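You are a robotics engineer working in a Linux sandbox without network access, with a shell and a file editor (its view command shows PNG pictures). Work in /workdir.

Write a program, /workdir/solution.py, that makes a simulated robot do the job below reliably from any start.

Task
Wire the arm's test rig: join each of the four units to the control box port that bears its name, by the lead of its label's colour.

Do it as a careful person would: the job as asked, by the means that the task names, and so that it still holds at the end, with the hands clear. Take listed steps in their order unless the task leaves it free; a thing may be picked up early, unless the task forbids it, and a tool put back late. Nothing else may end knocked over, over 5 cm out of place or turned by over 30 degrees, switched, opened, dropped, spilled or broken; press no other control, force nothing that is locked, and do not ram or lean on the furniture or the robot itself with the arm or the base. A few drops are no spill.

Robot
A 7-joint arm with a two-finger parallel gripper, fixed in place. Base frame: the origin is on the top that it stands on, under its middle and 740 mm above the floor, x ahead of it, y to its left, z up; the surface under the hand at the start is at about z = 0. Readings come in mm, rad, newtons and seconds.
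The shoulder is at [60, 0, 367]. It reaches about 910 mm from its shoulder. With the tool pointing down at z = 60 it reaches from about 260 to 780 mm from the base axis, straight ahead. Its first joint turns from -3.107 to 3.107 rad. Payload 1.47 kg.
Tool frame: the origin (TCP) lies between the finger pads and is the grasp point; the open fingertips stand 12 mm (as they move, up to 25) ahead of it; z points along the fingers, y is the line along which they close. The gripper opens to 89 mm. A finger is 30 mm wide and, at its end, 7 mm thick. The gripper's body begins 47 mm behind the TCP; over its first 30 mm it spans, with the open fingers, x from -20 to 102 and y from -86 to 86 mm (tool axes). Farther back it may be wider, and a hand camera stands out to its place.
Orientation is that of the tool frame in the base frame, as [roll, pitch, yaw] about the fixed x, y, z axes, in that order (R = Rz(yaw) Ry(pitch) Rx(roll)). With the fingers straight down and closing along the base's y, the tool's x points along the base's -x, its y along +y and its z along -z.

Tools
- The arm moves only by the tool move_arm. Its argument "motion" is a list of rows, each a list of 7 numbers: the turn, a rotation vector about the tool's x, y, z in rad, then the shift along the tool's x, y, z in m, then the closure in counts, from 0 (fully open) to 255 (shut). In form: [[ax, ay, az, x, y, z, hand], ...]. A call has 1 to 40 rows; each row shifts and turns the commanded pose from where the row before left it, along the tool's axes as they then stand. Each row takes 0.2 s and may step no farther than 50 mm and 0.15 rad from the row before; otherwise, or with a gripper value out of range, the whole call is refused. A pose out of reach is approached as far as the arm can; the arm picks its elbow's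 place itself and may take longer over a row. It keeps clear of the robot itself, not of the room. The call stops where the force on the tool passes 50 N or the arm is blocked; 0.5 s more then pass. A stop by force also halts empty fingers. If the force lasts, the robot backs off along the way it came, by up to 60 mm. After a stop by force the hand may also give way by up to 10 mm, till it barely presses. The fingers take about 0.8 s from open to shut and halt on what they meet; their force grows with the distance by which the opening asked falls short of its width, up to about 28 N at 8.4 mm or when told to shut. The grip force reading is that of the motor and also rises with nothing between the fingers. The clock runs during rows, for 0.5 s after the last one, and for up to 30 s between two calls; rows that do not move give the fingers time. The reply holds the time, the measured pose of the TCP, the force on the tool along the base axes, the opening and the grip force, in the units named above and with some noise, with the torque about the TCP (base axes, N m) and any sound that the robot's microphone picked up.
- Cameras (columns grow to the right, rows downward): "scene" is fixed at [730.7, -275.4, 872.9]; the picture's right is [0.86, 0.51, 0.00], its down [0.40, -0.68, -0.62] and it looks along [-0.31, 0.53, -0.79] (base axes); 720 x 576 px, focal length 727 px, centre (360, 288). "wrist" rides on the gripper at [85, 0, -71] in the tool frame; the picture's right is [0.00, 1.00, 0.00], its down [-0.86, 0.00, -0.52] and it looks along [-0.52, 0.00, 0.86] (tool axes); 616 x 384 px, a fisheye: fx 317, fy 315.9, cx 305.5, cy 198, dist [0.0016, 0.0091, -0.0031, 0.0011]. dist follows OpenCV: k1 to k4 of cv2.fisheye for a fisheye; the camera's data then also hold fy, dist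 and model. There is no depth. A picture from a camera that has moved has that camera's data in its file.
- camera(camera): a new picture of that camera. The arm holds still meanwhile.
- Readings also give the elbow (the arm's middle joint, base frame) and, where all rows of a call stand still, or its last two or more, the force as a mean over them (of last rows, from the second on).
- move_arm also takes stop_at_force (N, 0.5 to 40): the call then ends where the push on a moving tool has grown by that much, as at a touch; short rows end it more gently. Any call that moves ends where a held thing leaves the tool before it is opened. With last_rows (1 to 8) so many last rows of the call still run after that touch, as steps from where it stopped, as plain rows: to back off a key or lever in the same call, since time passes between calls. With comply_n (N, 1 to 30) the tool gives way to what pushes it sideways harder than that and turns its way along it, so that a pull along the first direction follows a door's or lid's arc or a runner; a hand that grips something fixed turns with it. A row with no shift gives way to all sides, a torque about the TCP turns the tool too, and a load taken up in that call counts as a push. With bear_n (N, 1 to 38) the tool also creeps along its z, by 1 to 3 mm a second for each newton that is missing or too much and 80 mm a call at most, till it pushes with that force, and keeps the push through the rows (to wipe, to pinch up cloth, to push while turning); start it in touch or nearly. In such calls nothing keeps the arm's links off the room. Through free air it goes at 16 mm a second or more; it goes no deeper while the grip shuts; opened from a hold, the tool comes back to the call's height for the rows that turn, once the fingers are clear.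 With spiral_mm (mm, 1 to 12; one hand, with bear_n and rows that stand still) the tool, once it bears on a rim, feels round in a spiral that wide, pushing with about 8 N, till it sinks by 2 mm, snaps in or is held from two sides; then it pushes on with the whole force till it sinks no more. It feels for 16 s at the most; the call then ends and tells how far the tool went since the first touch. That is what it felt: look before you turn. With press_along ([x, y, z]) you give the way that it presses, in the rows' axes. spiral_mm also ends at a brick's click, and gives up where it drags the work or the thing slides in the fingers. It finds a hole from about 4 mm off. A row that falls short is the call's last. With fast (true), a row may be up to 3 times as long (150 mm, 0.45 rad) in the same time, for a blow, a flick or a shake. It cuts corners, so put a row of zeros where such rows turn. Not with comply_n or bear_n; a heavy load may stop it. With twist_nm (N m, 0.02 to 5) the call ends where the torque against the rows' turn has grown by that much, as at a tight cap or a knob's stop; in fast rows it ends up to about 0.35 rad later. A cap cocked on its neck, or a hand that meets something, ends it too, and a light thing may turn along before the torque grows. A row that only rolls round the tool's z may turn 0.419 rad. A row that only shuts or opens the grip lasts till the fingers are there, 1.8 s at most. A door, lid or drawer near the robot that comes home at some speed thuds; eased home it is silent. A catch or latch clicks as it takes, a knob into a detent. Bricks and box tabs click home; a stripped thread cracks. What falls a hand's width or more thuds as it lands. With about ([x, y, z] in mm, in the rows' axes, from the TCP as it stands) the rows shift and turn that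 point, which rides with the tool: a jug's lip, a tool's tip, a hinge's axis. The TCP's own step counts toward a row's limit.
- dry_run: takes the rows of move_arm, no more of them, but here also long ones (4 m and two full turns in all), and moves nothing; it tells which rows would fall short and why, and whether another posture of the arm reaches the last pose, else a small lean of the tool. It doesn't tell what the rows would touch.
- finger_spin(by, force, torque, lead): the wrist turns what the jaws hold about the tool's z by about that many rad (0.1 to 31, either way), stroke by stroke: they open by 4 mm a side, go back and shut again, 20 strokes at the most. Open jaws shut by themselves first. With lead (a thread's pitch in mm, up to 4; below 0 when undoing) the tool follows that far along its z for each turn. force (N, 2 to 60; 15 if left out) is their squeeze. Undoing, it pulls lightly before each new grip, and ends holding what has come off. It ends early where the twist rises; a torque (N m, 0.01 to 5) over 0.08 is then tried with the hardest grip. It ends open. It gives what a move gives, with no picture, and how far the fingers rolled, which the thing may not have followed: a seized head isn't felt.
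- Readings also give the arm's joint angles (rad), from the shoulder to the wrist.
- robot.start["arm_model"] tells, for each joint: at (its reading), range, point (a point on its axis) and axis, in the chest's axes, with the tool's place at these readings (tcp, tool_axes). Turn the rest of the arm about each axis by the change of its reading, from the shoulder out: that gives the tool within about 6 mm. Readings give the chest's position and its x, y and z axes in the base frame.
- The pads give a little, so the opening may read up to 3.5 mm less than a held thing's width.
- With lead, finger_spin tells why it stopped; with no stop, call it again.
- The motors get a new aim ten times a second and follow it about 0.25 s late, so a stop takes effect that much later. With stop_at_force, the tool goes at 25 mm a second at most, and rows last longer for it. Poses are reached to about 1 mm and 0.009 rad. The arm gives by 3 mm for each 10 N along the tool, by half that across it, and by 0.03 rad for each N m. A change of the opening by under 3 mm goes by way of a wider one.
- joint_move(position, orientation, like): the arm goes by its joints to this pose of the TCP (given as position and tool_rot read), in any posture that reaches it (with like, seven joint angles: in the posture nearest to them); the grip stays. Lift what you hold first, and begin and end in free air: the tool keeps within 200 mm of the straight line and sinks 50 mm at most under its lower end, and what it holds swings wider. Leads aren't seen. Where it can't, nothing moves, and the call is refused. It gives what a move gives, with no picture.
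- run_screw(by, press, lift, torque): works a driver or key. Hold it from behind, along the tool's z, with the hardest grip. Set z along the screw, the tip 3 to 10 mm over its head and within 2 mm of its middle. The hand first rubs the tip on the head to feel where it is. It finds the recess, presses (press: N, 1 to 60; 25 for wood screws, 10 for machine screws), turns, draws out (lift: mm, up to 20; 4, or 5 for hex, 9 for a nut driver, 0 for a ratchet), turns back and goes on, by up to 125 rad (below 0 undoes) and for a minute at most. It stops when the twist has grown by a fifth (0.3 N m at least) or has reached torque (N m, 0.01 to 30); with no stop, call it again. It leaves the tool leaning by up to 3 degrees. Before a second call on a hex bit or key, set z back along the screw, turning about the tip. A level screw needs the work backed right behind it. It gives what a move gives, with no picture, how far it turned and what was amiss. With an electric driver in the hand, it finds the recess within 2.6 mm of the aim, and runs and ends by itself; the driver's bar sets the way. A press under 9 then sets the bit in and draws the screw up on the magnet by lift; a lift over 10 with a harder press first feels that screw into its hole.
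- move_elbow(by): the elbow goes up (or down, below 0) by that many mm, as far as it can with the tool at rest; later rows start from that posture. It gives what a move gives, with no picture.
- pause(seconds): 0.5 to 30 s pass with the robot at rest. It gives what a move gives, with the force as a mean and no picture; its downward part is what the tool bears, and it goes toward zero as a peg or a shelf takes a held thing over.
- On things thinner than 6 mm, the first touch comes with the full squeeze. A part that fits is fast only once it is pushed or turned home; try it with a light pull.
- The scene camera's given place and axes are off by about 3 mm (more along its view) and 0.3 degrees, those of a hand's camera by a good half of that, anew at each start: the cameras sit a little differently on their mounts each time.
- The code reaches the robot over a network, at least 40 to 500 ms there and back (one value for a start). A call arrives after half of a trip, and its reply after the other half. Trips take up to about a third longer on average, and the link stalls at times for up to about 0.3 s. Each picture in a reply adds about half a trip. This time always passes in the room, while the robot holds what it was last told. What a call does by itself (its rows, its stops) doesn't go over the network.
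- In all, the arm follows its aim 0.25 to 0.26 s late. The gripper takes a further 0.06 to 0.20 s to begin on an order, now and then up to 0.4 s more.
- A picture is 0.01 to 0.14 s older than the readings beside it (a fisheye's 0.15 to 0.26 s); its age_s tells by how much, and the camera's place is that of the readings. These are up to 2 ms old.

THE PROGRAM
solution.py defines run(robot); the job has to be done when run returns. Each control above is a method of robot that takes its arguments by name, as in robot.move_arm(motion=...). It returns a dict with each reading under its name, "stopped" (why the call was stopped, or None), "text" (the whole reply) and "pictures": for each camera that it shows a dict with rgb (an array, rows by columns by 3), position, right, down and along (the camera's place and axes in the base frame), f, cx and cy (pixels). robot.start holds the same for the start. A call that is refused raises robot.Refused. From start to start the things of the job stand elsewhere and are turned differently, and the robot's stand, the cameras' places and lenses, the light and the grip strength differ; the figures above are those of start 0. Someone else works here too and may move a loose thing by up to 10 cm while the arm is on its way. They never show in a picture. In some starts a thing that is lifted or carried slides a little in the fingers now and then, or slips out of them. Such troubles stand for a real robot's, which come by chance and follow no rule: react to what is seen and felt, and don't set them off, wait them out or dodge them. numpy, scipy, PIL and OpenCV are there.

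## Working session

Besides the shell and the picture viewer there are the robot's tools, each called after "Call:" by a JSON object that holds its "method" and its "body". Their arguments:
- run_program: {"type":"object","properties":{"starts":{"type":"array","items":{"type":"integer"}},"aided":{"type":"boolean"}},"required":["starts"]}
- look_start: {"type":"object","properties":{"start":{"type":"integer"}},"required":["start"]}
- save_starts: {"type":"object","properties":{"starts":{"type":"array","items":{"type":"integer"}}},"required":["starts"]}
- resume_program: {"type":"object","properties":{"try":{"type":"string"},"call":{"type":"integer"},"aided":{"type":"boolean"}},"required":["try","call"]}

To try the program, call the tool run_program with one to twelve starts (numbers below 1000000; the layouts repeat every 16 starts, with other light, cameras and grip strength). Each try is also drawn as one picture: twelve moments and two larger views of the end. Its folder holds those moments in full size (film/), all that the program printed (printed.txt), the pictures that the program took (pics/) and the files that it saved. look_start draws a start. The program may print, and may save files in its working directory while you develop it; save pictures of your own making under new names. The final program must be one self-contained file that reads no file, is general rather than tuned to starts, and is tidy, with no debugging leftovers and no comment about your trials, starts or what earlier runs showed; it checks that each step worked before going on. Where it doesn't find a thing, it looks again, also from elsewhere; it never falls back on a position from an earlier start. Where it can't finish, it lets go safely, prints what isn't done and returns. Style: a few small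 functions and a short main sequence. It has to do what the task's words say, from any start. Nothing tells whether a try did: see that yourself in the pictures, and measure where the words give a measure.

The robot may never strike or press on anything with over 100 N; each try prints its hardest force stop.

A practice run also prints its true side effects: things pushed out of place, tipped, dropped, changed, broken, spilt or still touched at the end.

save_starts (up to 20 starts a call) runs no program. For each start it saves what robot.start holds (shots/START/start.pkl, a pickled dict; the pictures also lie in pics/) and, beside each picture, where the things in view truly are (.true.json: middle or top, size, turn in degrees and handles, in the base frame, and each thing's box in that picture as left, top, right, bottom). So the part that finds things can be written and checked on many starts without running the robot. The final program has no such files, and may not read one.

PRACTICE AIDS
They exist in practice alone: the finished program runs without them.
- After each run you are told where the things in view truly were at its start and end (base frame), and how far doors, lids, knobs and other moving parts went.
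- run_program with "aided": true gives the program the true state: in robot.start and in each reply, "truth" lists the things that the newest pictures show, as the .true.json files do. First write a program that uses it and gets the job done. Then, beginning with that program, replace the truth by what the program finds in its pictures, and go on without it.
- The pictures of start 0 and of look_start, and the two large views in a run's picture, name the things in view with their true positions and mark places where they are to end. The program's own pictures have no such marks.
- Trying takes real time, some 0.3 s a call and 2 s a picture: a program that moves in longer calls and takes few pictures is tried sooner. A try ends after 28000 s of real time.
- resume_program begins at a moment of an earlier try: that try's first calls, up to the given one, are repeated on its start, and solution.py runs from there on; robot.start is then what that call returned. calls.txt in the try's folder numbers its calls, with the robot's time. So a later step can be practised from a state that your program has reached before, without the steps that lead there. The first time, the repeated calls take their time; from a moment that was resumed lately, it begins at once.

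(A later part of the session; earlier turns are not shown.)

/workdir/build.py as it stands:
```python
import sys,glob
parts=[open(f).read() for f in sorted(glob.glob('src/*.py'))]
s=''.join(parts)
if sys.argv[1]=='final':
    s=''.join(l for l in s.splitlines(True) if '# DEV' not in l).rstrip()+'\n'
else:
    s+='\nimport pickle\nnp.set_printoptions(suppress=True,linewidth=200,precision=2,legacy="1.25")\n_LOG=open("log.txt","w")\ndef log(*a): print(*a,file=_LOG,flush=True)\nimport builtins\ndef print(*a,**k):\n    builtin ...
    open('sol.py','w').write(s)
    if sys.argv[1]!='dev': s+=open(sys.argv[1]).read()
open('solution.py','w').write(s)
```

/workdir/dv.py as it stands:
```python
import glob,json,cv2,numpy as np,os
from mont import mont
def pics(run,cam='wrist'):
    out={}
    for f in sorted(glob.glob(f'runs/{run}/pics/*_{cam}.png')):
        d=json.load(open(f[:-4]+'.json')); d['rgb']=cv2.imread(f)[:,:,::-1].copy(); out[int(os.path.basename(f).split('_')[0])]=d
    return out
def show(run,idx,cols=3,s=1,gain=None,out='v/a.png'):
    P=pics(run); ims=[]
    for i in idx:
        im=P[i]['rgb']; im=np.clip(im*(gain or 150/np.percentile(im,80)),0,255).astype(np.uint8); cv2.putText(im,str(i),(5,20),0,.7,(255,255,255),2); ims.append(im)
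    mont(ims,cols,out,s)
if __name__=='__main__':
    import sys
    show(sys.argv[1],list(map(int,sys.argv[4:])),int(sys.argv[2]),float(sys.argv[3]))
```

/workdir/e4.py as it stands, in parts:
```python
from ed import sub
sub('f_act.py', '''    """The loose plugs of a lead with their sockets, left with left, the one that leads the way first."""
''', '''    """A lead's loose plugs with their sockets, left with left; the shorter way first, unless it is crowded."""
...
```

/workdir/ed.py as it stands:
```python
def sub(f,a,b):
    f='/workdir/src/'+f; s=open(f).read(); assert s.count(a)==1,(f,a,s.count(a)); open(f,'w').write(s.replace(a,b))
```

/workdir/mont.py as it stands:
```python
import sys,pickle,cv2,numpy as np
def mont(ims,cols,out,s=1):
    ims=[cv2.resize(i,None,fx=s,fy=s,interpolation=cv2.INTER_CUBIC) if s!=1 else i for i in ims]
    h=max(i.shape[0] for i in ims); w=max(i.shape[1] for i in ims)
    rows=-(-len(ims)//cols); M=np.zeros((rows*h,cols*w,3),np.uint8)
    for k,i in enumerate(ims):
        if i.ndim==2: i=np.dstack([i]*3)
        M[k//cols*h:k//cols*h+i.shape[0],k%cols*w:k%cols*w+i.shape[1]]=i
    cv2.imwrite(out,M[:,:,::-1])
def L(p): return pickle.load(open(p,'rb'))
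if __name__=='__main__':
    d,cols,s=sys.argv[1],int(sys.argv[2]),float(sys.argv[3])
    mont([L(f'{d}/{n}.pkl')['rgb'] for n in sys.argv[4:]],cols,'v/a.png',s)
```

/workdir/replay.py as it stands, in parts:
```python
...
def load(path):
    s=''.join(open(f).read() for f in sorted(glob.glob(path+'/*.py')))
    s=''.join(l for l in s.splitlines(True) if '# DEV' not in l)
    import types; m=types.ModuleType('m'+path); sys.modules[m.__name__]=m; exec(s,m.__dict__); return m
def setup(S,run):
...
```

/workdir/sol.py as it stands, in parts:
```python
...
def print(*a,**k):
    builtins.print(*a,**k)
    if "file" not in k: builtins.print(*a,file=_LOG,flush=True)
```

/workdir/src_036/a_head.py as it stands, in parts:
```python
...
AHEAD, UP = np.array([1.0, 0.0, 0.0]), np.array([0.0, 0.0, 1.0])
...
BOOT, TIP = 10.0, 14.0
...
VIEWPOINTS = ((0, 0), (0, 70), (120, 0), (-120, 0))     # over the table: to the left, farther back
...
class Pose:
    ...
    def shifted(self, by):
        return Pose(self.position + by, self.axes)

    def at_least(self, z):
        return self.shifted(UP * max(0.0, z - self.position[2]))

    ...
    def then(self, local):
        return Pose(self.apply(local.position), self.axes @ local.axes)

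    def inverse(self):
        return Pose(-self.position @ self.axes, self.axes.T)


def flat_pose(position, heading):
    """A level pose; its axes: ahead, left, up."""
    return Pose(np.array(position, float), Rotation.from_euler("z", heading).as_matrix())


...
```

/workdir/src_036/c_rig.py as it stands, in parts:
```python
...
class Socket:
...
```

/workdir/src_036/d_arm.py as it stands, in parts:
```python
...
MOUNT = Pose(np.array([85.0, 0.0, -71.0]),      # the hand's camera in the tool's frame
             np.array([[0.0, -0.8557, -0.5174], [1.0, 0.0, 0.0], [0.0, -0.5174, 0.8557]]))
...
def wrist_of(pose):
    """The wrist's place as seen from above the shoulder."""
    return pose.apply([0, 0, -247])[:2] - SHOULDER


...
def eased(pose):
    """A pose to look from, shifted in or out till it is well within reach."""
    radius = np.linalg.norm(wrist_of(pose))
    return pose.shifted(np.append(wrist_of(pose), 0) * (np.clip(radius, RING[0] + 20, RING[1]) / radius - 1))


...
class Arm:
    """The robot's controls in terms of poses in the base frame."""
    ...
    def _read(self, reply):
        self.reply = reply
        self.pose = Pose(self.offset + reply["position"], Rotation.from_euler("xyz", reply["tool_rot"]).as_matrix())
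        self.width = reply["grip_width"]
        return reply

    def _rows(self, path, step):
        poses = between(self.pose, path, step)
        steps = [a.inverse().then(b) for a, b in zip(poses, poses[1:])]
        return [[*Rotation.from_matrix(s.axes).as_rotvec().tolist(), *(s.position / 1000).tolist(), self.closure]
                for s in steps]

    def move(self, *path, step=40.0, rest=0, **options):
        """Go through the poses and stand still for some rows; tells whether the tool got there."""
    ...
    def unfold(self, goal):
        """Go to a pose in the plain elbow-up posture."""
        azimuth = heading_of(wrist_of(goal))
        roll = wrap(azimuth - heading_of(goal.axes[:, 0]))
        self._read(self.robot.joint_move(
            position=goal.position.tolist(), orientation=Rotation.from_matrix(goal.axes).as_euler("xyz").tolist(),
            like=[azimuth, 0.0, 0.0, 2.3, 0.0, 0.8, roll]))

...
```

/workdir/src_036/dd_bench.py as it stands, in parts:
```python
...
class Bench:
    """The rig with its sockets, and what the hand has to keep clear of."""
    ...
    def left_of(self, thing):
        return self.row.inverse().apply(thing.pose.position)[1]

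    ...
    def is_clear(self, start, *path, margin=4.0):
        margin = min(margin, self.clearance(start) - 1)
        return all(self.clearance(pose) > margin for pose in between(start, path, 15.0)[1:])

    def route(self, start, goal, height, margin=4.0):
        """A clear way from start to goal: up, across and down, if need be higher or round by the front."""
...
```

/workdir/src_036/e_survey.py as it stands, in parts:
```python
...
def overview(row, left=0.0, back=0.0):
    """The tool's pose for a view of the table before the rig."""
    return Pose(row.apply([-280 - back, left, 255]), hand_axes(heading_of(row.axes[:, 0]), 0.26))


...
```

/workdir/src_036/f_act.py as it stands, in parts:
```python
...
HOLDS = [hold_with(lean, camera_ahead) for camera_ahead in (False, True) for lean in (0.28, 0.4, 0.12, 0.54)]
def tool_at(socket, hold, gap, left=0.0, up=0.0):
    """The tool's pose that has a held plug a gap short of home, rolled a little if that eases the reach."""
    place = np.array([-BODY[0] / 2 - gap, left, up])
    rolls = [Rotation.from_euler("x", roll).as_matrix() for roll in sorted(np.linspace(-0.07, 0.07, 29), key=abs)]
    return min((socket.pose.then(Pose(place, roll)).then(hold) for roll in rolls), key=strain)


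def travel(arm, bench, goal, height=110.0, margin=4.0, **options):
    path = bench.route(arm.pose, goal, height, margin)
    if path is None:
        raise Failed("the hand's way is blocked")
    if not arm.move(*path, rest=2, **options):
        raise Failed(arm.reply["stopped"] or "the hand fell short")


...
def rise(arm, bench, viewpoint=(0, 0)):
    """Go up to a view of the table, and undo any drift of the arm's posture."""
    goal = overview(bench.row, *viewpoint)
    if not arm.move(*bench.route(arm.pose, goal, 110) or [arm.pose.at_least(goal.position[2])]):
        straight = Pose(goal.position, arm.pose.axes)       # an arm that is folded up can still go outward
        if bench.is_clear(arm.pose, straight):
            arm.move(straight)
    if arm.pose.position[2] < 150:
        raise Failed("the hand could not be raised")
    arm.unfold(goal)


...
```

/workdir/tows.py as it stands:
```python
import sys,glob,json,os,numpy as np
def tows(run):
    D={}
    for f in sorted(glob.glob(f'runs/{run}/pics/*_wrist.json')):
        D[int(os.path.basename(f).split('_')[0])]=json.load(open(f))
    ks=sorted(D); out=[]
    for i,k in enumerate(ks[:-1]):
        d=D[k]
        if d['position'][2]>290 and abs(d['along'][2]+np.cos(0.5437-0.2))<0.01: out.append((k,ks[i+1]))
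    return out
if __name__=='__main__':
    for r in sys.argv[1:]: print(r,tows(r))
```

View /workdir/runs/036_start900003/film.png

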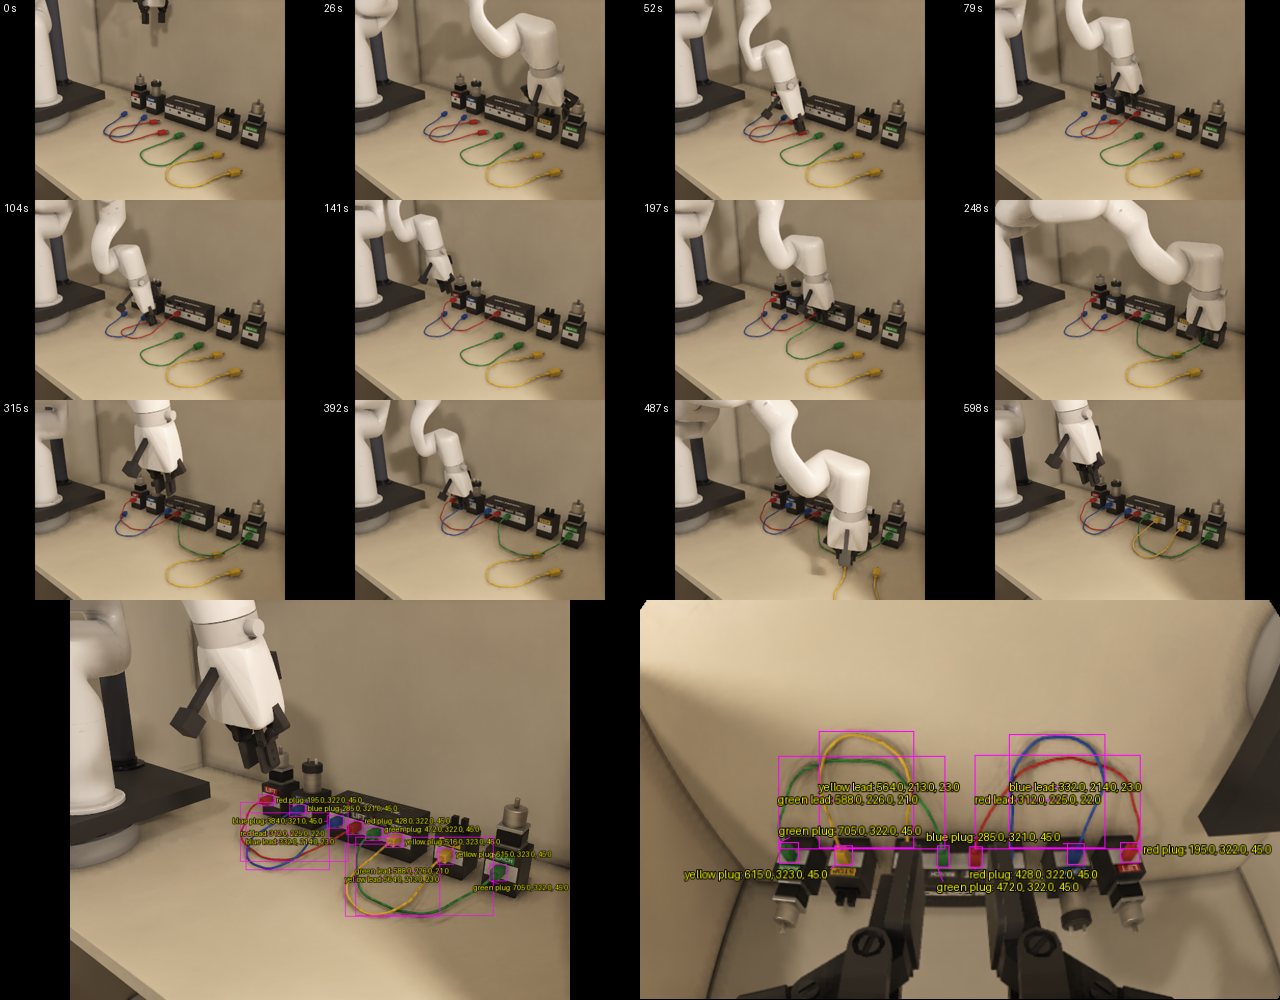

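```bash
cd /workdir && cat > x8.py <<'EOF'

def run(robot):
    arm = Arm(robot); arm.closure = 183
    row = flat_pose([450, 338, 0], np.pi / 2)
    def st(t): print(t, arm.pose.position, np.round(arm.reply["joint angles"], 2), arm.reply["elbow"], "wrist r", np.linalg.norm(wrist_of(arm.pose)).round(), arm.reply.get("stopped") and arm.reply["stopped"][:70])
    st("start"); print(arm.reply["tool_rot"], [j["range"] for j in robot.start["arm_model"]["joints"]] if "arm_model" in robot.start and isinstance(robot.start["arm_model"], dict) and "joints" in robot.start["arm_model"] else robot.start.get("arm_model"))
    goal = overview(row)
    def dry(t, *path):
        print(t, robot.dry_run(motion=arm._rows(path, 40)[:40])["text"][:260])
    dry("goal", goal)
    dry("straight", Pose(goal.position, arm.pose.axes))
    dry("up", arm.pose.shifted(45 * UP))
    dry("along", arm.pose.shifted(120 * AHEAD))
    arm.move(goal); st("goal")
    arm.move(Pose(goal.position, arm.pose.axes)); st("straight")
    arm.move(arm.pose.shifted(45 * UP)); st("up")
    dry("along", arm.pose.shifted(120 * AHEAD))
    dry("goal", goal)
    try:
        arm._read(robot.move_elbow(by=60)); st("elbow")
    except robot.Refused as e: print(e)
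    dry("goal", goal)
    try:
        arm.unfold(arm.pose); st("unfold here")
    except robot.Refused as e: print(e)
    dry("goal", goal)
EOF
python3 build.py x8.py
```

```text
(no output)
```

Call:
{"method": "resume_program", "body": {"try": "036_start900003", "call": 85}}

```text
start 900003: the program ran to its end; ended at 139 s after 13 calls; force stops 0; side effects: none; picture: runs/037_start900003/film.png
truly, at the start (base frame, mm): red lead middle [338.0, 149.0, 4.0]; red plug middle [356.0, 269.0, 8.0], turned -32.0 degrees; red plug middle [434.0, 222.0, 8.0], turned -31.0 degrees; blue lead middle [287.0, 157.0, 4.0]; blue plug middle [210.0, 250.0, 8.0], turned 17.0 degrees; blue plug middle [298.0, 275.0, 8.0], turned 18.0 degrees; yellow lead middle [632.0, 95.0, 3.0]; yellow plug middle [729.0, 167.0, 8.0], turned -32.0 degrees; yellow plug middle [653.0, 215.0, 8.0], turned -32.0 degrees; green lead middle [514.0, 122.0, 3.0]; green plug middle [581.0, 225.0, 8.0], turned -12.0 degrees; green plug middle [492.0, 240.0, 8.0], turned -10.0 degrees
truly, at the end (base frame, mm): red lead middle [314.0, 225.0, 22.0]; red plug middle [195.0, 322.0, 45.0], turned 0.0 degrees; red plug middle [428.0, 322.0, 45.0], turned 0.0 degrees; blue lead middle [287.0, 158.0, 4.0]; blue plug middle [210.0, 250.0, 8.0], turned 17.0 degrees; blue plug middle [296.0, 278.0, 8.0], turned 16.0 degrees; yellow lead middle [632.0, 95.0, 3.0]; yellow plug middle [729.0, 167.0, 8.0], turned -32.0 degrees; yellow plug middle [653.0, 215.0, 8.0], turned -32.0 degrees; green lead middle [514.0, 122.0, 3.0]; green plug middle [581.0, 225.0, 8.0], turned -12.0 degrees; green plug middle [492.0, 240.0, 8.0], turned -10.0 degrees
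start [195.3 278.3 117.4] [ 0.23 -0.03  1.06  2.86  1.38  0.1   1.51] [64.1, 47.5, 661.1] wrist r 249.0 None
[3.142, 0.284, -1.571] {'at': [0.90094, -0.15725, 0.16685, 2.06385, 0.02758, 1.23308, -2.0848], 'range': [[-3.05433, 3.05433], [-2.02458, 2.05949], [-3.05433, 3.05433], [-0.05236, 3.15905], [-3.05433, 3.05433], [-1.65806, 3.10669], [-3.05433, 3.05433]], 'point': [[60.0, 0.0, 0.0], [60.0, 0.0, 0.0], [31.5, -36.0, 289.4], [56.4, 9.5, 297.5], [226.1, 314.3, 257.1], [226.1, 314.3, 257.1], [263.5, 380.5, 160.1]], 'axis': [[0.0, 0.0, 1.0], [-0.7839, 0.6209, 0.0], [-0.0972, -0.1228, 0.9877], [-0.8748, 0.4837, -0.026], [0.4641, 0.8215, -0.3314], [-0.8707, 0.4918, 0.0], [0.0, -0.0001, -1.0]], 'slides': [False, False, False, False, False, False, False], 'tcp': [263.5, 380.4, 10.3], 'tool_axes': [[-1.0, 0.0001, 0.0], [0.0001, 1.0, -0.0001], [0.0, -0.0001, -1.0]]}
goal every row is in reach
straight every row is in reach
up every row is in reach
along every row is in reach
goal [449.5  56.7 254.8] [-0.42 -0.17  0.44  2.44  0.43  0.9   1.31] [65.1, 22.2, 664.7] wrist r 389.0 None
straight [450.3  58.5 255.1] [-0.42 -0.17  0.44  2.44  0.42  0.9   1.31] [65.4, 20.7, 663.1] wrist r 390.0 None
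up [450.4  58.5 301.1] [-0.42 -0.25  0.42  2.37  0.41  1.04  1.34] [48.4, 28.6, 663.6] wrist r 390.0 None
along every row is in reach
goal every row is in reach
elbow [450.2  58.9 300.4] [-0.42 -0.25  0.42  2.37  0.41  1.04  1.34] [44.3, 26.0, 663.9] wrist r 390.0 None
goal every row is in reach
unfold here [450.3  58.8 300.1] [ 0.22 -0.23 -0.18  2.38  0.25  1.    1.47] [44.9, -11.7, 664.6] wrist r 390.0 None
goal every row is in reach
```

```bash
cd /workdir && python3 - <<'EOF'
from replay import *
S=load('src')
P,ks,pic,bench=setup(S,'036_start900003')
row=[bench.row.position.tolist(),bench.heading]; socks=[s.pose.position.tolist() for s in bench.sockets]
open('x8.py','w').write(f'''
def run(robot):
    arm = Arm(robot); arm.closure = 183
    row = flat_pose(*{row})
    bench = Bench(row, [Socket(Pose(np.array(p), row.axes), False) for p in {socks}])
    bench.sockets[4].filled = bench.sockets[7].filled = True
    def st(t): print(t, arm.pose.position, np.round(arm.reply["joint angles"], 2), arm.reply["elbow"], "wrist r", np.linalg.norm(wrist_of(arm.pose)).round(), arm.reply.get("stopped") and arm.reply["stopped"][:70])
    def dry(t, *path):
        print(t, robot.dry_run(motion=arm._rows(path, 40)[:40])["text"][:260])
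    arm.offset = np.array({(P[max(k for k in ks if k<100)]['position'])}) * 0
    goal = overview(row)
    path = bench.route(arm.pose, goal, 110)
    print([p.position for p in path]); print(np.round(arm._rows(path, 40)[:3], 4))
    dry("route", *path)
    arm.move(*path); st("route")
    if arm.pose.position[2] > 150: return
    dry("goal", goal)
    dry("straight", Pose(goal.position, arm.pose.axes))
    dry("up", arm.pose.shifted(45 * UP))
    dry("along", arm.pose.shifted(120 * AHEAD))
    arm.move(Pose(goal.position, arm.pose.axes)); st("straight")
    arm.move(arm.pose.shifted(45 * UP)); st("up")
    arm.move(goal, step=10.0); st("slow")
''')
EOF
python3 build.py x8.py
```

```text
(no output)
```

Call:
{"method": "resume_program", "body": {"try": "036_start900003", "call": 89}}

```text
start 900003: the program ran to its end; ended at 144 s after 2 calls; force stops 0; side effects: none; picture: runs/038_start900003/film.png
truly, at the start (base frame, mm): red lead middle [338.0, 149.0, 4.0]; red plug middle [356.0, 269.0, 8.0], turned -32.0 degrees; red plug middle [434.0, 222.0, 8.0], turned -31.0 degrees; blue lead middle [287.0, 157.0, 4.0]; blue plug middle [210.0, 250.0, 8.0], turned 17.0 degrees; blue plug middle [298.0, 275.0, 8.0], turned 18.0 degrees; yellow lead middle [632.0, 95.0, 3.0]; yellow plug middle [729.0, 167.0, 8.0], turned -32.0 degrees; yellow plug middle [653.0, 215.0, 8.0], turned -32.0 degrees; green lead middle [514.0, 122.0, 3.0]; green plug middle [581.0, 225.0, 8.0], turned -12.0 degrees; green plug middle [492.0, 240.0, 8.0], turned -10.0 degrees
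truly, at the end (base frame, mm): red lead middle [314.0, 225.0, 22.0]; red plug middle [195.0, 322.0, 45.0], turned 0.0 degrees; red plug middle [428.0, 322.0, 45.0], turned 0.0 degrees; blue lead middle [287.0, 158.0, 4.0]; blue plug middle [210.0, 250.0, 8.0], turned 17.0 degrees; blue plug middle [296.0, 278.0, 8.0], turned 16.0 degrees; yellow lead middle [632.0, 95.0, 3.0]; yellow plug middle [729.0, 167.0, 8.0], turned -32.0 degrees; yellow plug middle [653.0, 215.0, 8.0], turned -32.0 degrees; green lead middle [514.0, 122.0, 3.0]; green plug middle [581.0, 225.0, 8.0], turned -12.0 degrees; green plug middle [492.0, 240.0, 8.0], turned -10.0 degrees
[array([ 688.5, -153.2,  396.8]), array([452.03,  53.75, 255.  ]), array([452.03,  53.75, 255.  ])]
[[  0.     0.     0.     0.     0.     0.   183.  ]
 [ -0.     0.     0.    -0.02   0.03   0.02 183.  ]
 [ -0.     0.     0.    -0.02   0.03   0.02 183.  ]]
route every row is in reach
route [452.2  54.7 255.6] [-0.44 -0.16  0.45  2.43  0.43  0.9   1.3 ] [68.1, 21.2, 663.1] wrist r 392.0 None
```

```bash
cd /workdir && python3 - <<'EOF'
from ed import sub
sub('f_act.py','''        straight = Pose(goal.position, arm.pose.axes)       # an arm that is folded up can still go outward
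        if bench.is_clear(arm.pose, straight):
            arm.move(straight)
''','''        middle = arm.pose.at_least(110).shifted(-bench.left_of(arm) * bench.row.axes[:, 1])
        if bench.is_clear(arm.pose, middle, goal):      # an arm that is folded up can still go along the rig
            arm.move(middle, goal)
''')
s=open('x8.py').read()
s=s[:s.index("    arm.offset")]+'''    home = arm.pose
    goal = overview(row)
    for by, view in (([-8, -25, 0], (0, 0)), ([0, -20, 20], (120, 0)), ([-12, -20, -10], (0, 70))):
        arm.move(arm.pose.shifted(np.array(by) * 2), step=10.0); st("driven in")
        arm.move(*bench.route(arm.pose, overview(row, *view), 110)); st("direct")
        try:
            rise(arm, bench, view)
        except Failed as f: print(f)
        st("risen")
        if arm.pose.position[2] < 150: return
        arm.move(home.shifted(120 * AHEAD), home, rest=2); st("back")
'''
open('x8.py','w').write(s)
EOF
python3 build.py x8.py
```

```text
(no output)
```

Call:
{"method": "resume_program", "body": {"try": "036_start900003", "call": 85}}

```text
start 900003: the program ran to its end; ended at 168 s after 15 calls; force stops 0; side effects: none; picture: runs/039_start900003/film.png
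truly, at the start (base frame, mm): red lead middle [338.0, 149.0, 4.0]; red plug middle [356.0, 269.0, 8.0], turned -32.0 degrees; red plug middle [434.0, 222.0, 8.0], turned -31.0 degrees; blue lead middle [287.0, 157.0, 4.0]; blue plug middle [210.0, 250.0, 8.0], turned 17.0 degrees; blue plug middle [298.0, 275.0, 8.0], turned 18.0 degrees; yellow lead middle [632.0, 95.0, 3.0]; yellow plug middle [729.0, 167.0, 8.0], turned -32.0 degrees; yellow plug middle [653.0, 215.0, 8.0], turned -32.0 degrees; green lead middle [514.0, 122.0, 3.0]; green plug middle [581.0, 225.0, 8.0], turned -12.0 degrees; green plug middle [492.0, 240.0, 8.0], turned -10.0 degrees
truly, at the end (base frame, mm): red lead middle [314.0, 225.0, 22.0]; red plug middle [195.0, 322.0, 45.0], turned 0.0 degrees; red plug middle [428.0, 322.0, 45.0], turned 0.0 degrees; blue lead middle [287.0, 158.0, 4.0]; blue plug middle [210.0, 250.0, 8.0], turned 17.0 degrees; blue plug middle [296.0, 278.0, 8.0], turned 16.0 degrees; yellow lead middle [632.0, 95.0, 3.0]; yellow plug middle [729.0, 167.0, 8.0], turned -32.0 degrees; yellow plug middle [653.0, 215.0, 8.0], turned -32.0 degrees; green lead middle [514.0, 122.0, 3.0]; green plug middle [581.0, 225.0, 8.0], turned -12.0 degrees; green plug middle [492.0, 240.0, 8.0], turned -10.0 degrees
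driven in [178.8 228.7 116.9] [ 0.79 -0.18  0.54  3.01  1.54  0.16  1.39] [33.3, 15.9, 660.5] wrist r 199.0 None
direct [452.1  51.2 255. ] [-0.01 -0.15  0.02  2.44  0.34  0.88  1.36] [68.9, 0.1, 667.0] wrist r 392.0 None
risen [452.1  54.1 254.7] [ 0.13 -0.15 -0.11  2.44  0.32  0.87  1.38] [68.5, -7.6, 664.0] wrist r 392.0 None
back [195.8 278.5 118. ] [ 0.82 -0.02  0.48  2.87  1.34  0.09  1.54] [68.1, 43.3, 662.3] wrist r 250.0 None
driven in [196.1 238.4 158.5] [ 0.71 -0.44  0.48  3.06  0.98  0.37  1.84] [-19.1, -37.0, 653.3] wrist r 217.0 None
direct [331.4  52.7 253.7] [ 0.02 -0.61 -0.02  2.82  0.31  0.95  1.4 ] [-64.3, -5.2, 640.9] wrist r 271.0 None
risen [332.3  53.7 254.7] [-0.02 -0.61  0.03  2.81  0.35  0.96  1.38] [-63.9, 2.9, 636.2] wrist r 273.0 None
back [194.4 278.2 116.6] [ 0.6  -0.02  0.71  2.87  1.35  0.08  1.54] [69.4, 47.0, 659.9] wrist r 249.0 None
driven in [170.2 238.1  96.7] [0.63 0.04 0.71 2.86 2.02 0.04 0.89] [81.4, 58.6, 659.6] wrist r 202.0 None
direct [452.1 -16.4 254.5] [-1.16  1.02  1.58  1.9   2.32 -1.25 -0.92] [210.3, -207.8, 521.4] wrist r 402.0 None
risen [452.3 -16.5 255. ] [-0.16 -0.13 -0.    2.41  0.32  0.93  1.2 ] [75.2, -2.5, 664.6] wrist r 400.0 None
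back [193.7 277.8 118.4] [ 0.54 -0.04  0.77  2.88  1.32  0.1   1.57] [64.5, 45.6, 658.2] wrist r 249.0 None
```

```bash
cd /workdir && grep -l "arm was blocked" $(find runs -name log.txt) | while read f; do echo $f; grep -B3 -A3 "arm was blocked" $f | grep -v "fit\|seat" | sed 's/the commanded pose is now the measured one//' | cut -c1-170 | head -8; done 2>/dev/null | tail -48; grep -n "block" runs/036_start900003/calls.txt runs/031_start192003/calls.txt | head
```

```text
runs/031_start192003/log.txt
   aim [-17.83   0.14   0.3 ]
   stopped stopped in row 15: the force on the tool changed by as much as was asked; the commanded pose now lies on the r [193.26 307.15  64.72] [0.7, 0.4, -3.4]
   pushed 17 0.5 snap [-0.53  0.23  0.1 ] [0.7, 0.4, -3.4] 16.0 133.9 roll -0.003 0.0
   stopped stopped in row 3: the arm was blocked (arm near the robot's body);  [195.86 302.25  94.32] [0.6, 0.9, 0.6]
      look [-1.34  0.83 -1.41] 137.8 [0.208, 0.314, 1.101, 2.779, 1.283, -0.211, 1.518] [161.4, 68.8, 636.2]
      look [-1.36  0.54 -1.79] 145.7 [0.161, -0.164, -0.136, 2.452, 0.312, 0.866, 1.391] [63.7, -7.8, 669.0]
runs/026_start7/log.txt
   pushed 17 0.5 snap [-0.46  0.21  0.02] [-0.3, -0.5, -0.2] 16.0 149.2 roll 0.002 0.0
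      look [ 0.99  0.39 -0.83] 153.2 [0.218, -0.031, 1.08, 2.866, 1.335, 0.106, 1.553] [67.0, 51.1, 661.6]
   stopped stopped in row 2: the arm was blocked (arm near the robot's body);  [195.69 278.49 115.67] [-0.2, 0.1, -0.8]
      look [ 1.01  0.4  -1.26] 161.2 [-0.016, -0.614, 0.037, 2.815, 0.342, 0.965, 1.386] [-68.6, 3.6, 637.1]
```

```bash
cd /workdir && awk '$2>152 && $2<162' runs/026_start7/calls.txt; python3 - <<'EOF'
s=open('x8.py').read()
s=s[:s.index("    home = ")]+'''    st("start")
    arm.move(arm.pose.shifted(45 * UP)); st("up")
    for view in ((120, 0), (0, 70)):
        if arm.pose.position[2] > 200: return
        arm.move(*bench.route(arm.pose, overview(row, *view), 110)); st("direct")
    if arm.pose.position[2] > 200: return
    try:
        rise(arm, bench, (120, 0))
    except Failed as f: print(f)
    st("risen")
'''
open('x8.py','w').write(s)
EOF
python3 build.py x8.py
```

```text
89 152.1 s move_arm
90 153.2 s pause
91 153.3 s camera
92 155.4 s move_arm
93 156.3 s move_arm
94 159.0 s move_arm
95 160.1 s joint_move
96 161.2 s pause
97 161.3 s camera
```

Call:
{"method": "resume_program", "body": {"try": "026_start7", "call": 93}}

```text
start 7: the program ran to its end; ended at 158 s after 1 calls; force stops 0; side effects: none; picture: runs/040_start7/film.png
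truly, at the start (base frame, mm): red lead middle [313.0, 150.0, 4.0]; red plug middle [338.0, 273.0, 8.0], turned -35.0 degrees; red plug middle [412.0, 213.0, 8.0], turned -30.0 degrees; blue lead middle [284.0, 128.0, 3.0]; blue plug middle [187.0, 197.0, 8.0], turned 35.0 degrees; blue plug middle [262.0, 247.0, 8.0], turned 28.0 degrees; yellow lead middle [595.0, 78.0, 3.0]; yellow plug middle [692.0, 150.0, 8.0], turned -32.0 degrees; yellow plug middle [616.0, 197.0, 8.0], turned -32.0 degrees; green lead middle [559.0, 179.0, 8.0]; green plug middle [599.0, 293.0, 8.0], turned 3.0 degrees; green plug middle [510.0, 287.0, 8.0], turned 3.0 degrees
truly, at the end (base frame, mm): red lead middle [367.0, 202.0, 15.0]; red plug middle [309.0, 301.0, 8.0], turned -5.0 degrees; red plug middle [428.0, 322.0, 45.0], turned 0.0 degrees; blue lead middle [289.0, 129.0, 3.0]; blue plug middle [187.0, 197.0, 8.0], turned 35.0 degrees; blue plug middle [267.0, 243.0, 8.0], turned 38.0 degrees; yellow lead middle [595.0, 78.0, 3.0]; yellow plug middle [692.0, 150.0, 8.0], turned -32.0 degrees; yellow plug middle [616.0, 197.0, 8.0], turned -32.0 degrees; green lead middle [559.0, 179.0, 8.0]; green plug middle [599.0, 293.0, 8.0], turned 3.0 degrees; green plug middle [510.0, 287.0, 8.0], turned 3.0 degrees
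start [328.9  60.9 267.7] [-0.1  -0.65  0.13  2.79  0.4   1.03  1.35] [-73.9, 19.5, 632.9] wrist r 269.0 None
up [328.3  59.9 313.7] [-0.12 -0.72  0.11  2.7   0.37  1.19  1.39] [-93.8, 23.5, 619.4] wrist r 268.0 None
```

```bash
cd /workdir && python3 - <<'EOF'
s=open('x8.py').read()
s=s[:s.index('    st("start")')]+'''    home = arm.pose
    rng = np.random.default_rng(3)
    for n in range(22):
        if n:
            arm.move(home.shifted(120 * AHEAD), home.shifted(rng.normal(0, 1.5, 3)), rest=1)
            d = rng.uniform(-0.15, 0.05)
            arm._read(robot.joint_move(position=arm.pose.position.tolist(), orientation=Rotation.from_matrix(arm.pose.axes).as_euler("xyz").tolist(), like=[0.22 + d, -0.03, 1.07 - d, 2.86, 1.35, 0.1, 1.53]))
        q = np.round(arm.reply["joint angles"], 2)
        view = VIEWPOINTS[n % 3]
        if arm.move(*bench.route(arm.pose, overview(row, *view), 110)):
            print(n, "free", q[[0, 2, 5]]); continue
        st("BLOCKED")
        arm.move(Pose(overview(row, *view).position, arm.pose.axes)); st("  straight")
        if arm.pose.position[2] > 200: continue
        try:
            rise(arm, bench, view)
        except Failed as f: print(f)
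        st("  risen")
'''
open('x8.py','w').write(s)
EOF
python3 build.py x8.py
```

```text
(no output)
```

Call:
{"method": "resume_program", "body": {"try": "036_start900003", "call": 85}}

```text
start 900003: the program crashed; ended at 138 s after 3 calls; force stops 0; side effects: none; picture: runs/041_start900003/film.png
truly, at the start (base frame, mm): red lead middle [338.0, 149.0, 4.0]; red plug middle [356.0, 269.0, 8.0], turned -32.0 degrees; red plug middle [434.0, 222.0, 8.0], turned -31.0 degrees; blue lead middle [287.0, 157.0, 4.0]; blue plug middle [210.0, 250.0, 8.0], turned 17.0 degrees; blue plug middle [298.0, 275.0, 8.0], turned 18.0 degrees; yellow lead middle [632.0, 95.0, 3.0]; yellow plug middle [729.0, 167.0, 8.0], turned -32.0 degrees; yellow plug middle [653.0, 215.0, 8.0], turned -32.0 degrees; green lead middle [514.0, 122.0, 3.0]; green plug middle [581.0, 225.0, 8.0], turned -12.0 degrees; green plug middle [492.0, 240.0, 8.0], turned -10.0 degrees
truly, at the end (base frame, mm): red lead middle [314.0, 225.0, 22.0]; red plug middle [195.0, 322.0, 45.0], turned 0.0 degrees; red plug middle [428.0, 322.0, 45.0], turned 0.0 degrees; blue lead middle [287.0, 158.0, 4.0]; blue plug middle [210.0, 250.0, 8.0], turned 17.0 degrees; blue plug middle [296.0, 278.0, 8.0], turned 16.0 degrees; yellow lead middle [632.0, 95.0, 3.0]; yellow plug middle [729.0, 167.0, 8.0], turned -32.0 degrees; yellow plug middle [653.0, 215.0, 8.0], turned -32.0 degrees; green lead middle [514.0, 122.0, 3.0]; green plug middle [581.0, 225.0, 8.0], turned -12.0 degrees; green plug middle [492.0, 240.0, 8.0], turned -10.0 degrees
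0 free [0.23 1.06 0.1 ]
Traceback (most recent call last):
  File "solution.py", line 1062, in run
    arm._read(robot.joint_move(position=arm.pose.position.tolist(), orientation=Rotation.from_matrix(arm.pose.axes).as_euler("xyz").tolist(), like=[0.22 + d, -0.03, 1.07 - d, 2.86, 1.35, 0.1, 1.53]))
              ~~~~~~~~~~~~~~~~^^^^^^^^^^^^^^^^^^^^^^^^^^^^^^^^^^^^^^^^^^^^^^^^^^^^^^^^^^^^^^^^^^^^^^^^^^^^^^^^^^^^^^^^^^^^^^^^^^^^^^^^^^^^^^^^^^^^^^^^^^^^^^^^^^^^^^^^^^^^^^^^^^^^^^^^^^^^^^^^^^^^^^^^
Refused: it found no way there; nothing moved
```

```bash
cd /workdir && grep joint_move runs/036_start900003/calls.txt | head -5; python3 - <<'EOF'
s=open('x8.py').read()
s=s[:s.index('    home = ')].replace("bench.sockets[4].filled = bench.sockets[7].filled = True","bench.sockets[4].filled = True")+'''    rng = np.random.default_rng(3)
    socket, hold = bench.sockets[7], HOLDS[0]
    for n in range(24):
        rise(arm, bench)
        plug = flat_pose([352 + rng.normal(0, 4), 269 + rng.normal(0, 4), 7.5], np.radians(57 + rng.normal(0, 3)))
        for height in (125, 50):
            travel(arm, bench, eased(plug.then(hold).shifted(height * UP)))
        arm.move(plug.then(hold).shifted(22 * UP), step=5.0, rest=1)
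        travel(arm, bench, tool_at(socket, hold, TIP + 8), 92, 0, step=20.0)
        arm.move(tool_at(socket, hold, 2), step=2.0, rest=1)
        back = max(30, 25 + bench.row.inverse().then(arm.pose).then(MOUNT).position[0])
        ok = arm.move(arm.pose.shifted(30 * UP - 4 * bench.inward), arm.pose.shifted(50 * UP - back * bench.inward), rest=2)
        q = np.round(arm.reply["joint angles"], 2)
        view = VIEWPOINTS[n % 3]
        if arm.move(*bench.route(arm.pose, overview(row, *view), 110)):
            print(n, "free", ok, q[[0, 2]]); continue
        st("BLOCKED")
        arm.move(Pose(overview(row, *view).position, arm.pose.axes)); st("  straight")
        if arm.pose.position[2] > 200: continue
        try:
            rise(arm, bench, view)
        except Failed as f: print(f)
        st("  risen")
'''
open('x8.py','w').write(s)
EOF
python3 build.py x8.py
```

```text
1 5.5 s joint_move
22 34.9 s joint_move
53 82.0 s joint_move
111 166.5 s joint_move
142 214.4 s joint_move
```

Call:
{"method": "resume_program", "body": {"try": "036_start900003", "call": 53}}

```text
start 900003: the program ran to its end; ended at 630 s after 224 calls; force stops 0; side effects: none; picture: runs/042_start900003/film.png
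truly, at the start (base frame, mm): red lead middle [338.0, 149.0, 4.0]; red plug middle [356.0, 269.0, 8.0], turned -32.0 degrees; red plug middle [434.0, 222.0, 8.0], turned -31.0 degrees; blue lead middle [287.0, 157.0, 4.0]; blue plug middle [210.0, 250.0, 8.0], turned 17.0 degrees; blue plug middle [298.0, 275.0, 8.0], turned 18.0 degrees; yellow lead middle [632.0, 95.0, 3.0]; yellow plug middle [729.0, 167.0, 8.0], turned -32.0 degrees; yellow plug middle [653.0, 215.0, 8.0], turned -32.0 degrees; green lead middle [514.0, 122.0, 3.0]; green plug middle [581.0, 225.0, 8.0], turned -12.0 degrees; green plug middle [492.0, 240.0, 8.0], turned -10.0 degrees
truly, at the end (base frame, mm): red lead middle [372.0, 191.0, 14.0]; red plug middle [355.0, 269.0, 8.0], turned -34.0 degrees; red plug middle [428.0, 322.0, 45.0], turned 0.0 degrees; blue lead middle [290.0, 159.0, 4.0]; blue plug middle [210.0, 250.0, 8.0], turned 17.0 degrees; blue plug middle [298.0, 275.0, 8.0], turned 18.0 degrees; yellow lead middle [632.0, 95.0, 3.0]; yellow plug middle [729.0, 167.0, 8.0], turned -32.0 degrees; yellow plug middle [653.0, 215.0, 8.0], turned -32.0 degrees; green lead middle [514.0, 122.0, 3.0]; green plug middle [581.0, 225.0, 8.0], turned -12.0 degrees; green plug middle [492.0, 240.0, 8.0], turned -10.0 degrees
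0 free True [-0.15  1.43]
1 free True [0.3  0.98]
2 free True [0.26 1.03]
3 free True [0.19 1.1 ]
BLOCKED [195.9 276.4 116.1] [ 0.19 -0.03  1.1   2.87  1.36  0.11  1.52] [68.7, 46.5, 661.2] wrist r 249.0 stopped in row 2: the arm was blocked (arm near the robot's body); the
  straight [195.9 276.4 116.1] [ 0.19 -0.03  1.1   2.87  1.36  0.11  1.52] [68.7, 46.5, 661.2] wrist r 249.0 stopped in row 1: the arm was blocked (arm near the robot's body); the
  risen [452.2 -16.8 254.7] [-0.13 -0.12 -0.03  2.4   0.32  0.94  1.21] [74.8, -5.2, 662.6] wrist r 401.0 None
5 free True [0.32 0.97]
6 free True [0.28 1.02]
7 free True [0.24 1.05]
8 free True [0.18 1.11]
9 free True [-0.16  1.44]
10 free True [-0.16  1.44]
11 free True [0.27 1.02]
12 free True [0.2  1.09]
BLOCKED [196.7 275.7 115.3] [ 0.2  -0.02  1.09  2.86  1.39  0.1   1.49] [70.0, 47.6, 659.8] wrist r 248.0 stopped in row 2: the arm was blocked (arm near the robot's body); the
  straight [196.7 275.7 115.3] [ 0.2  -0.02  1.09  2.86  1.39  0.1   1.49] [70.0, 47.6, 659.8] wrist r 248.0 stopped in row 1: the arm was blocked (arm near the robot's body); the
  risen [451.8 -15.4 254.9] [-0.14 -0.13 -0.02  2.41  0.32  0.93  1.2 ] [76.4, -4.0, 665.4] wrist r 400.0 None
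14 free True [0.28 1.01]
15 free True [-0.16  1.44]
16 free False [0.17 1.14]
17 free True [0.25 1.03]
18 free True [0.38 0.92]
19 free True [0.24 1.05]
20 free True [-0.15  1.44]
21 free True [0.26 1.03]
22 free True [0.26 1.03]
23 free True [0.23 1.06]
```

```bash
cd /workdir && cp -r src src_043 && python3 build.py final && cp solution.py final_043.py && wc -l solution.py && grep -n "log(\|DEV\|FORCE_SEARCH\|open(\|pickle\|truth" solution.py; awk 'length>120' solution.py; python3 -c "import solution" && diff final_036.py solution.py
```

```text
1009 solution.py
945,947c945,947
<         straight = Pose(goal.position, arm.pose.axes)       # an arm that is folded up can still go outward
<         if bench.is_clear(arm.pose, straight):
<             arm.move(straight)
---
>         middle = arm.pose.at_least(110).shifted(-bench.left_of(arm) * bench.row.axes[:, 1])
>         if bench.is_clear(arm.pose, middle, goal):      # an arm that is folded up can still go along the rig
>             arm.move(middle, goal)
```

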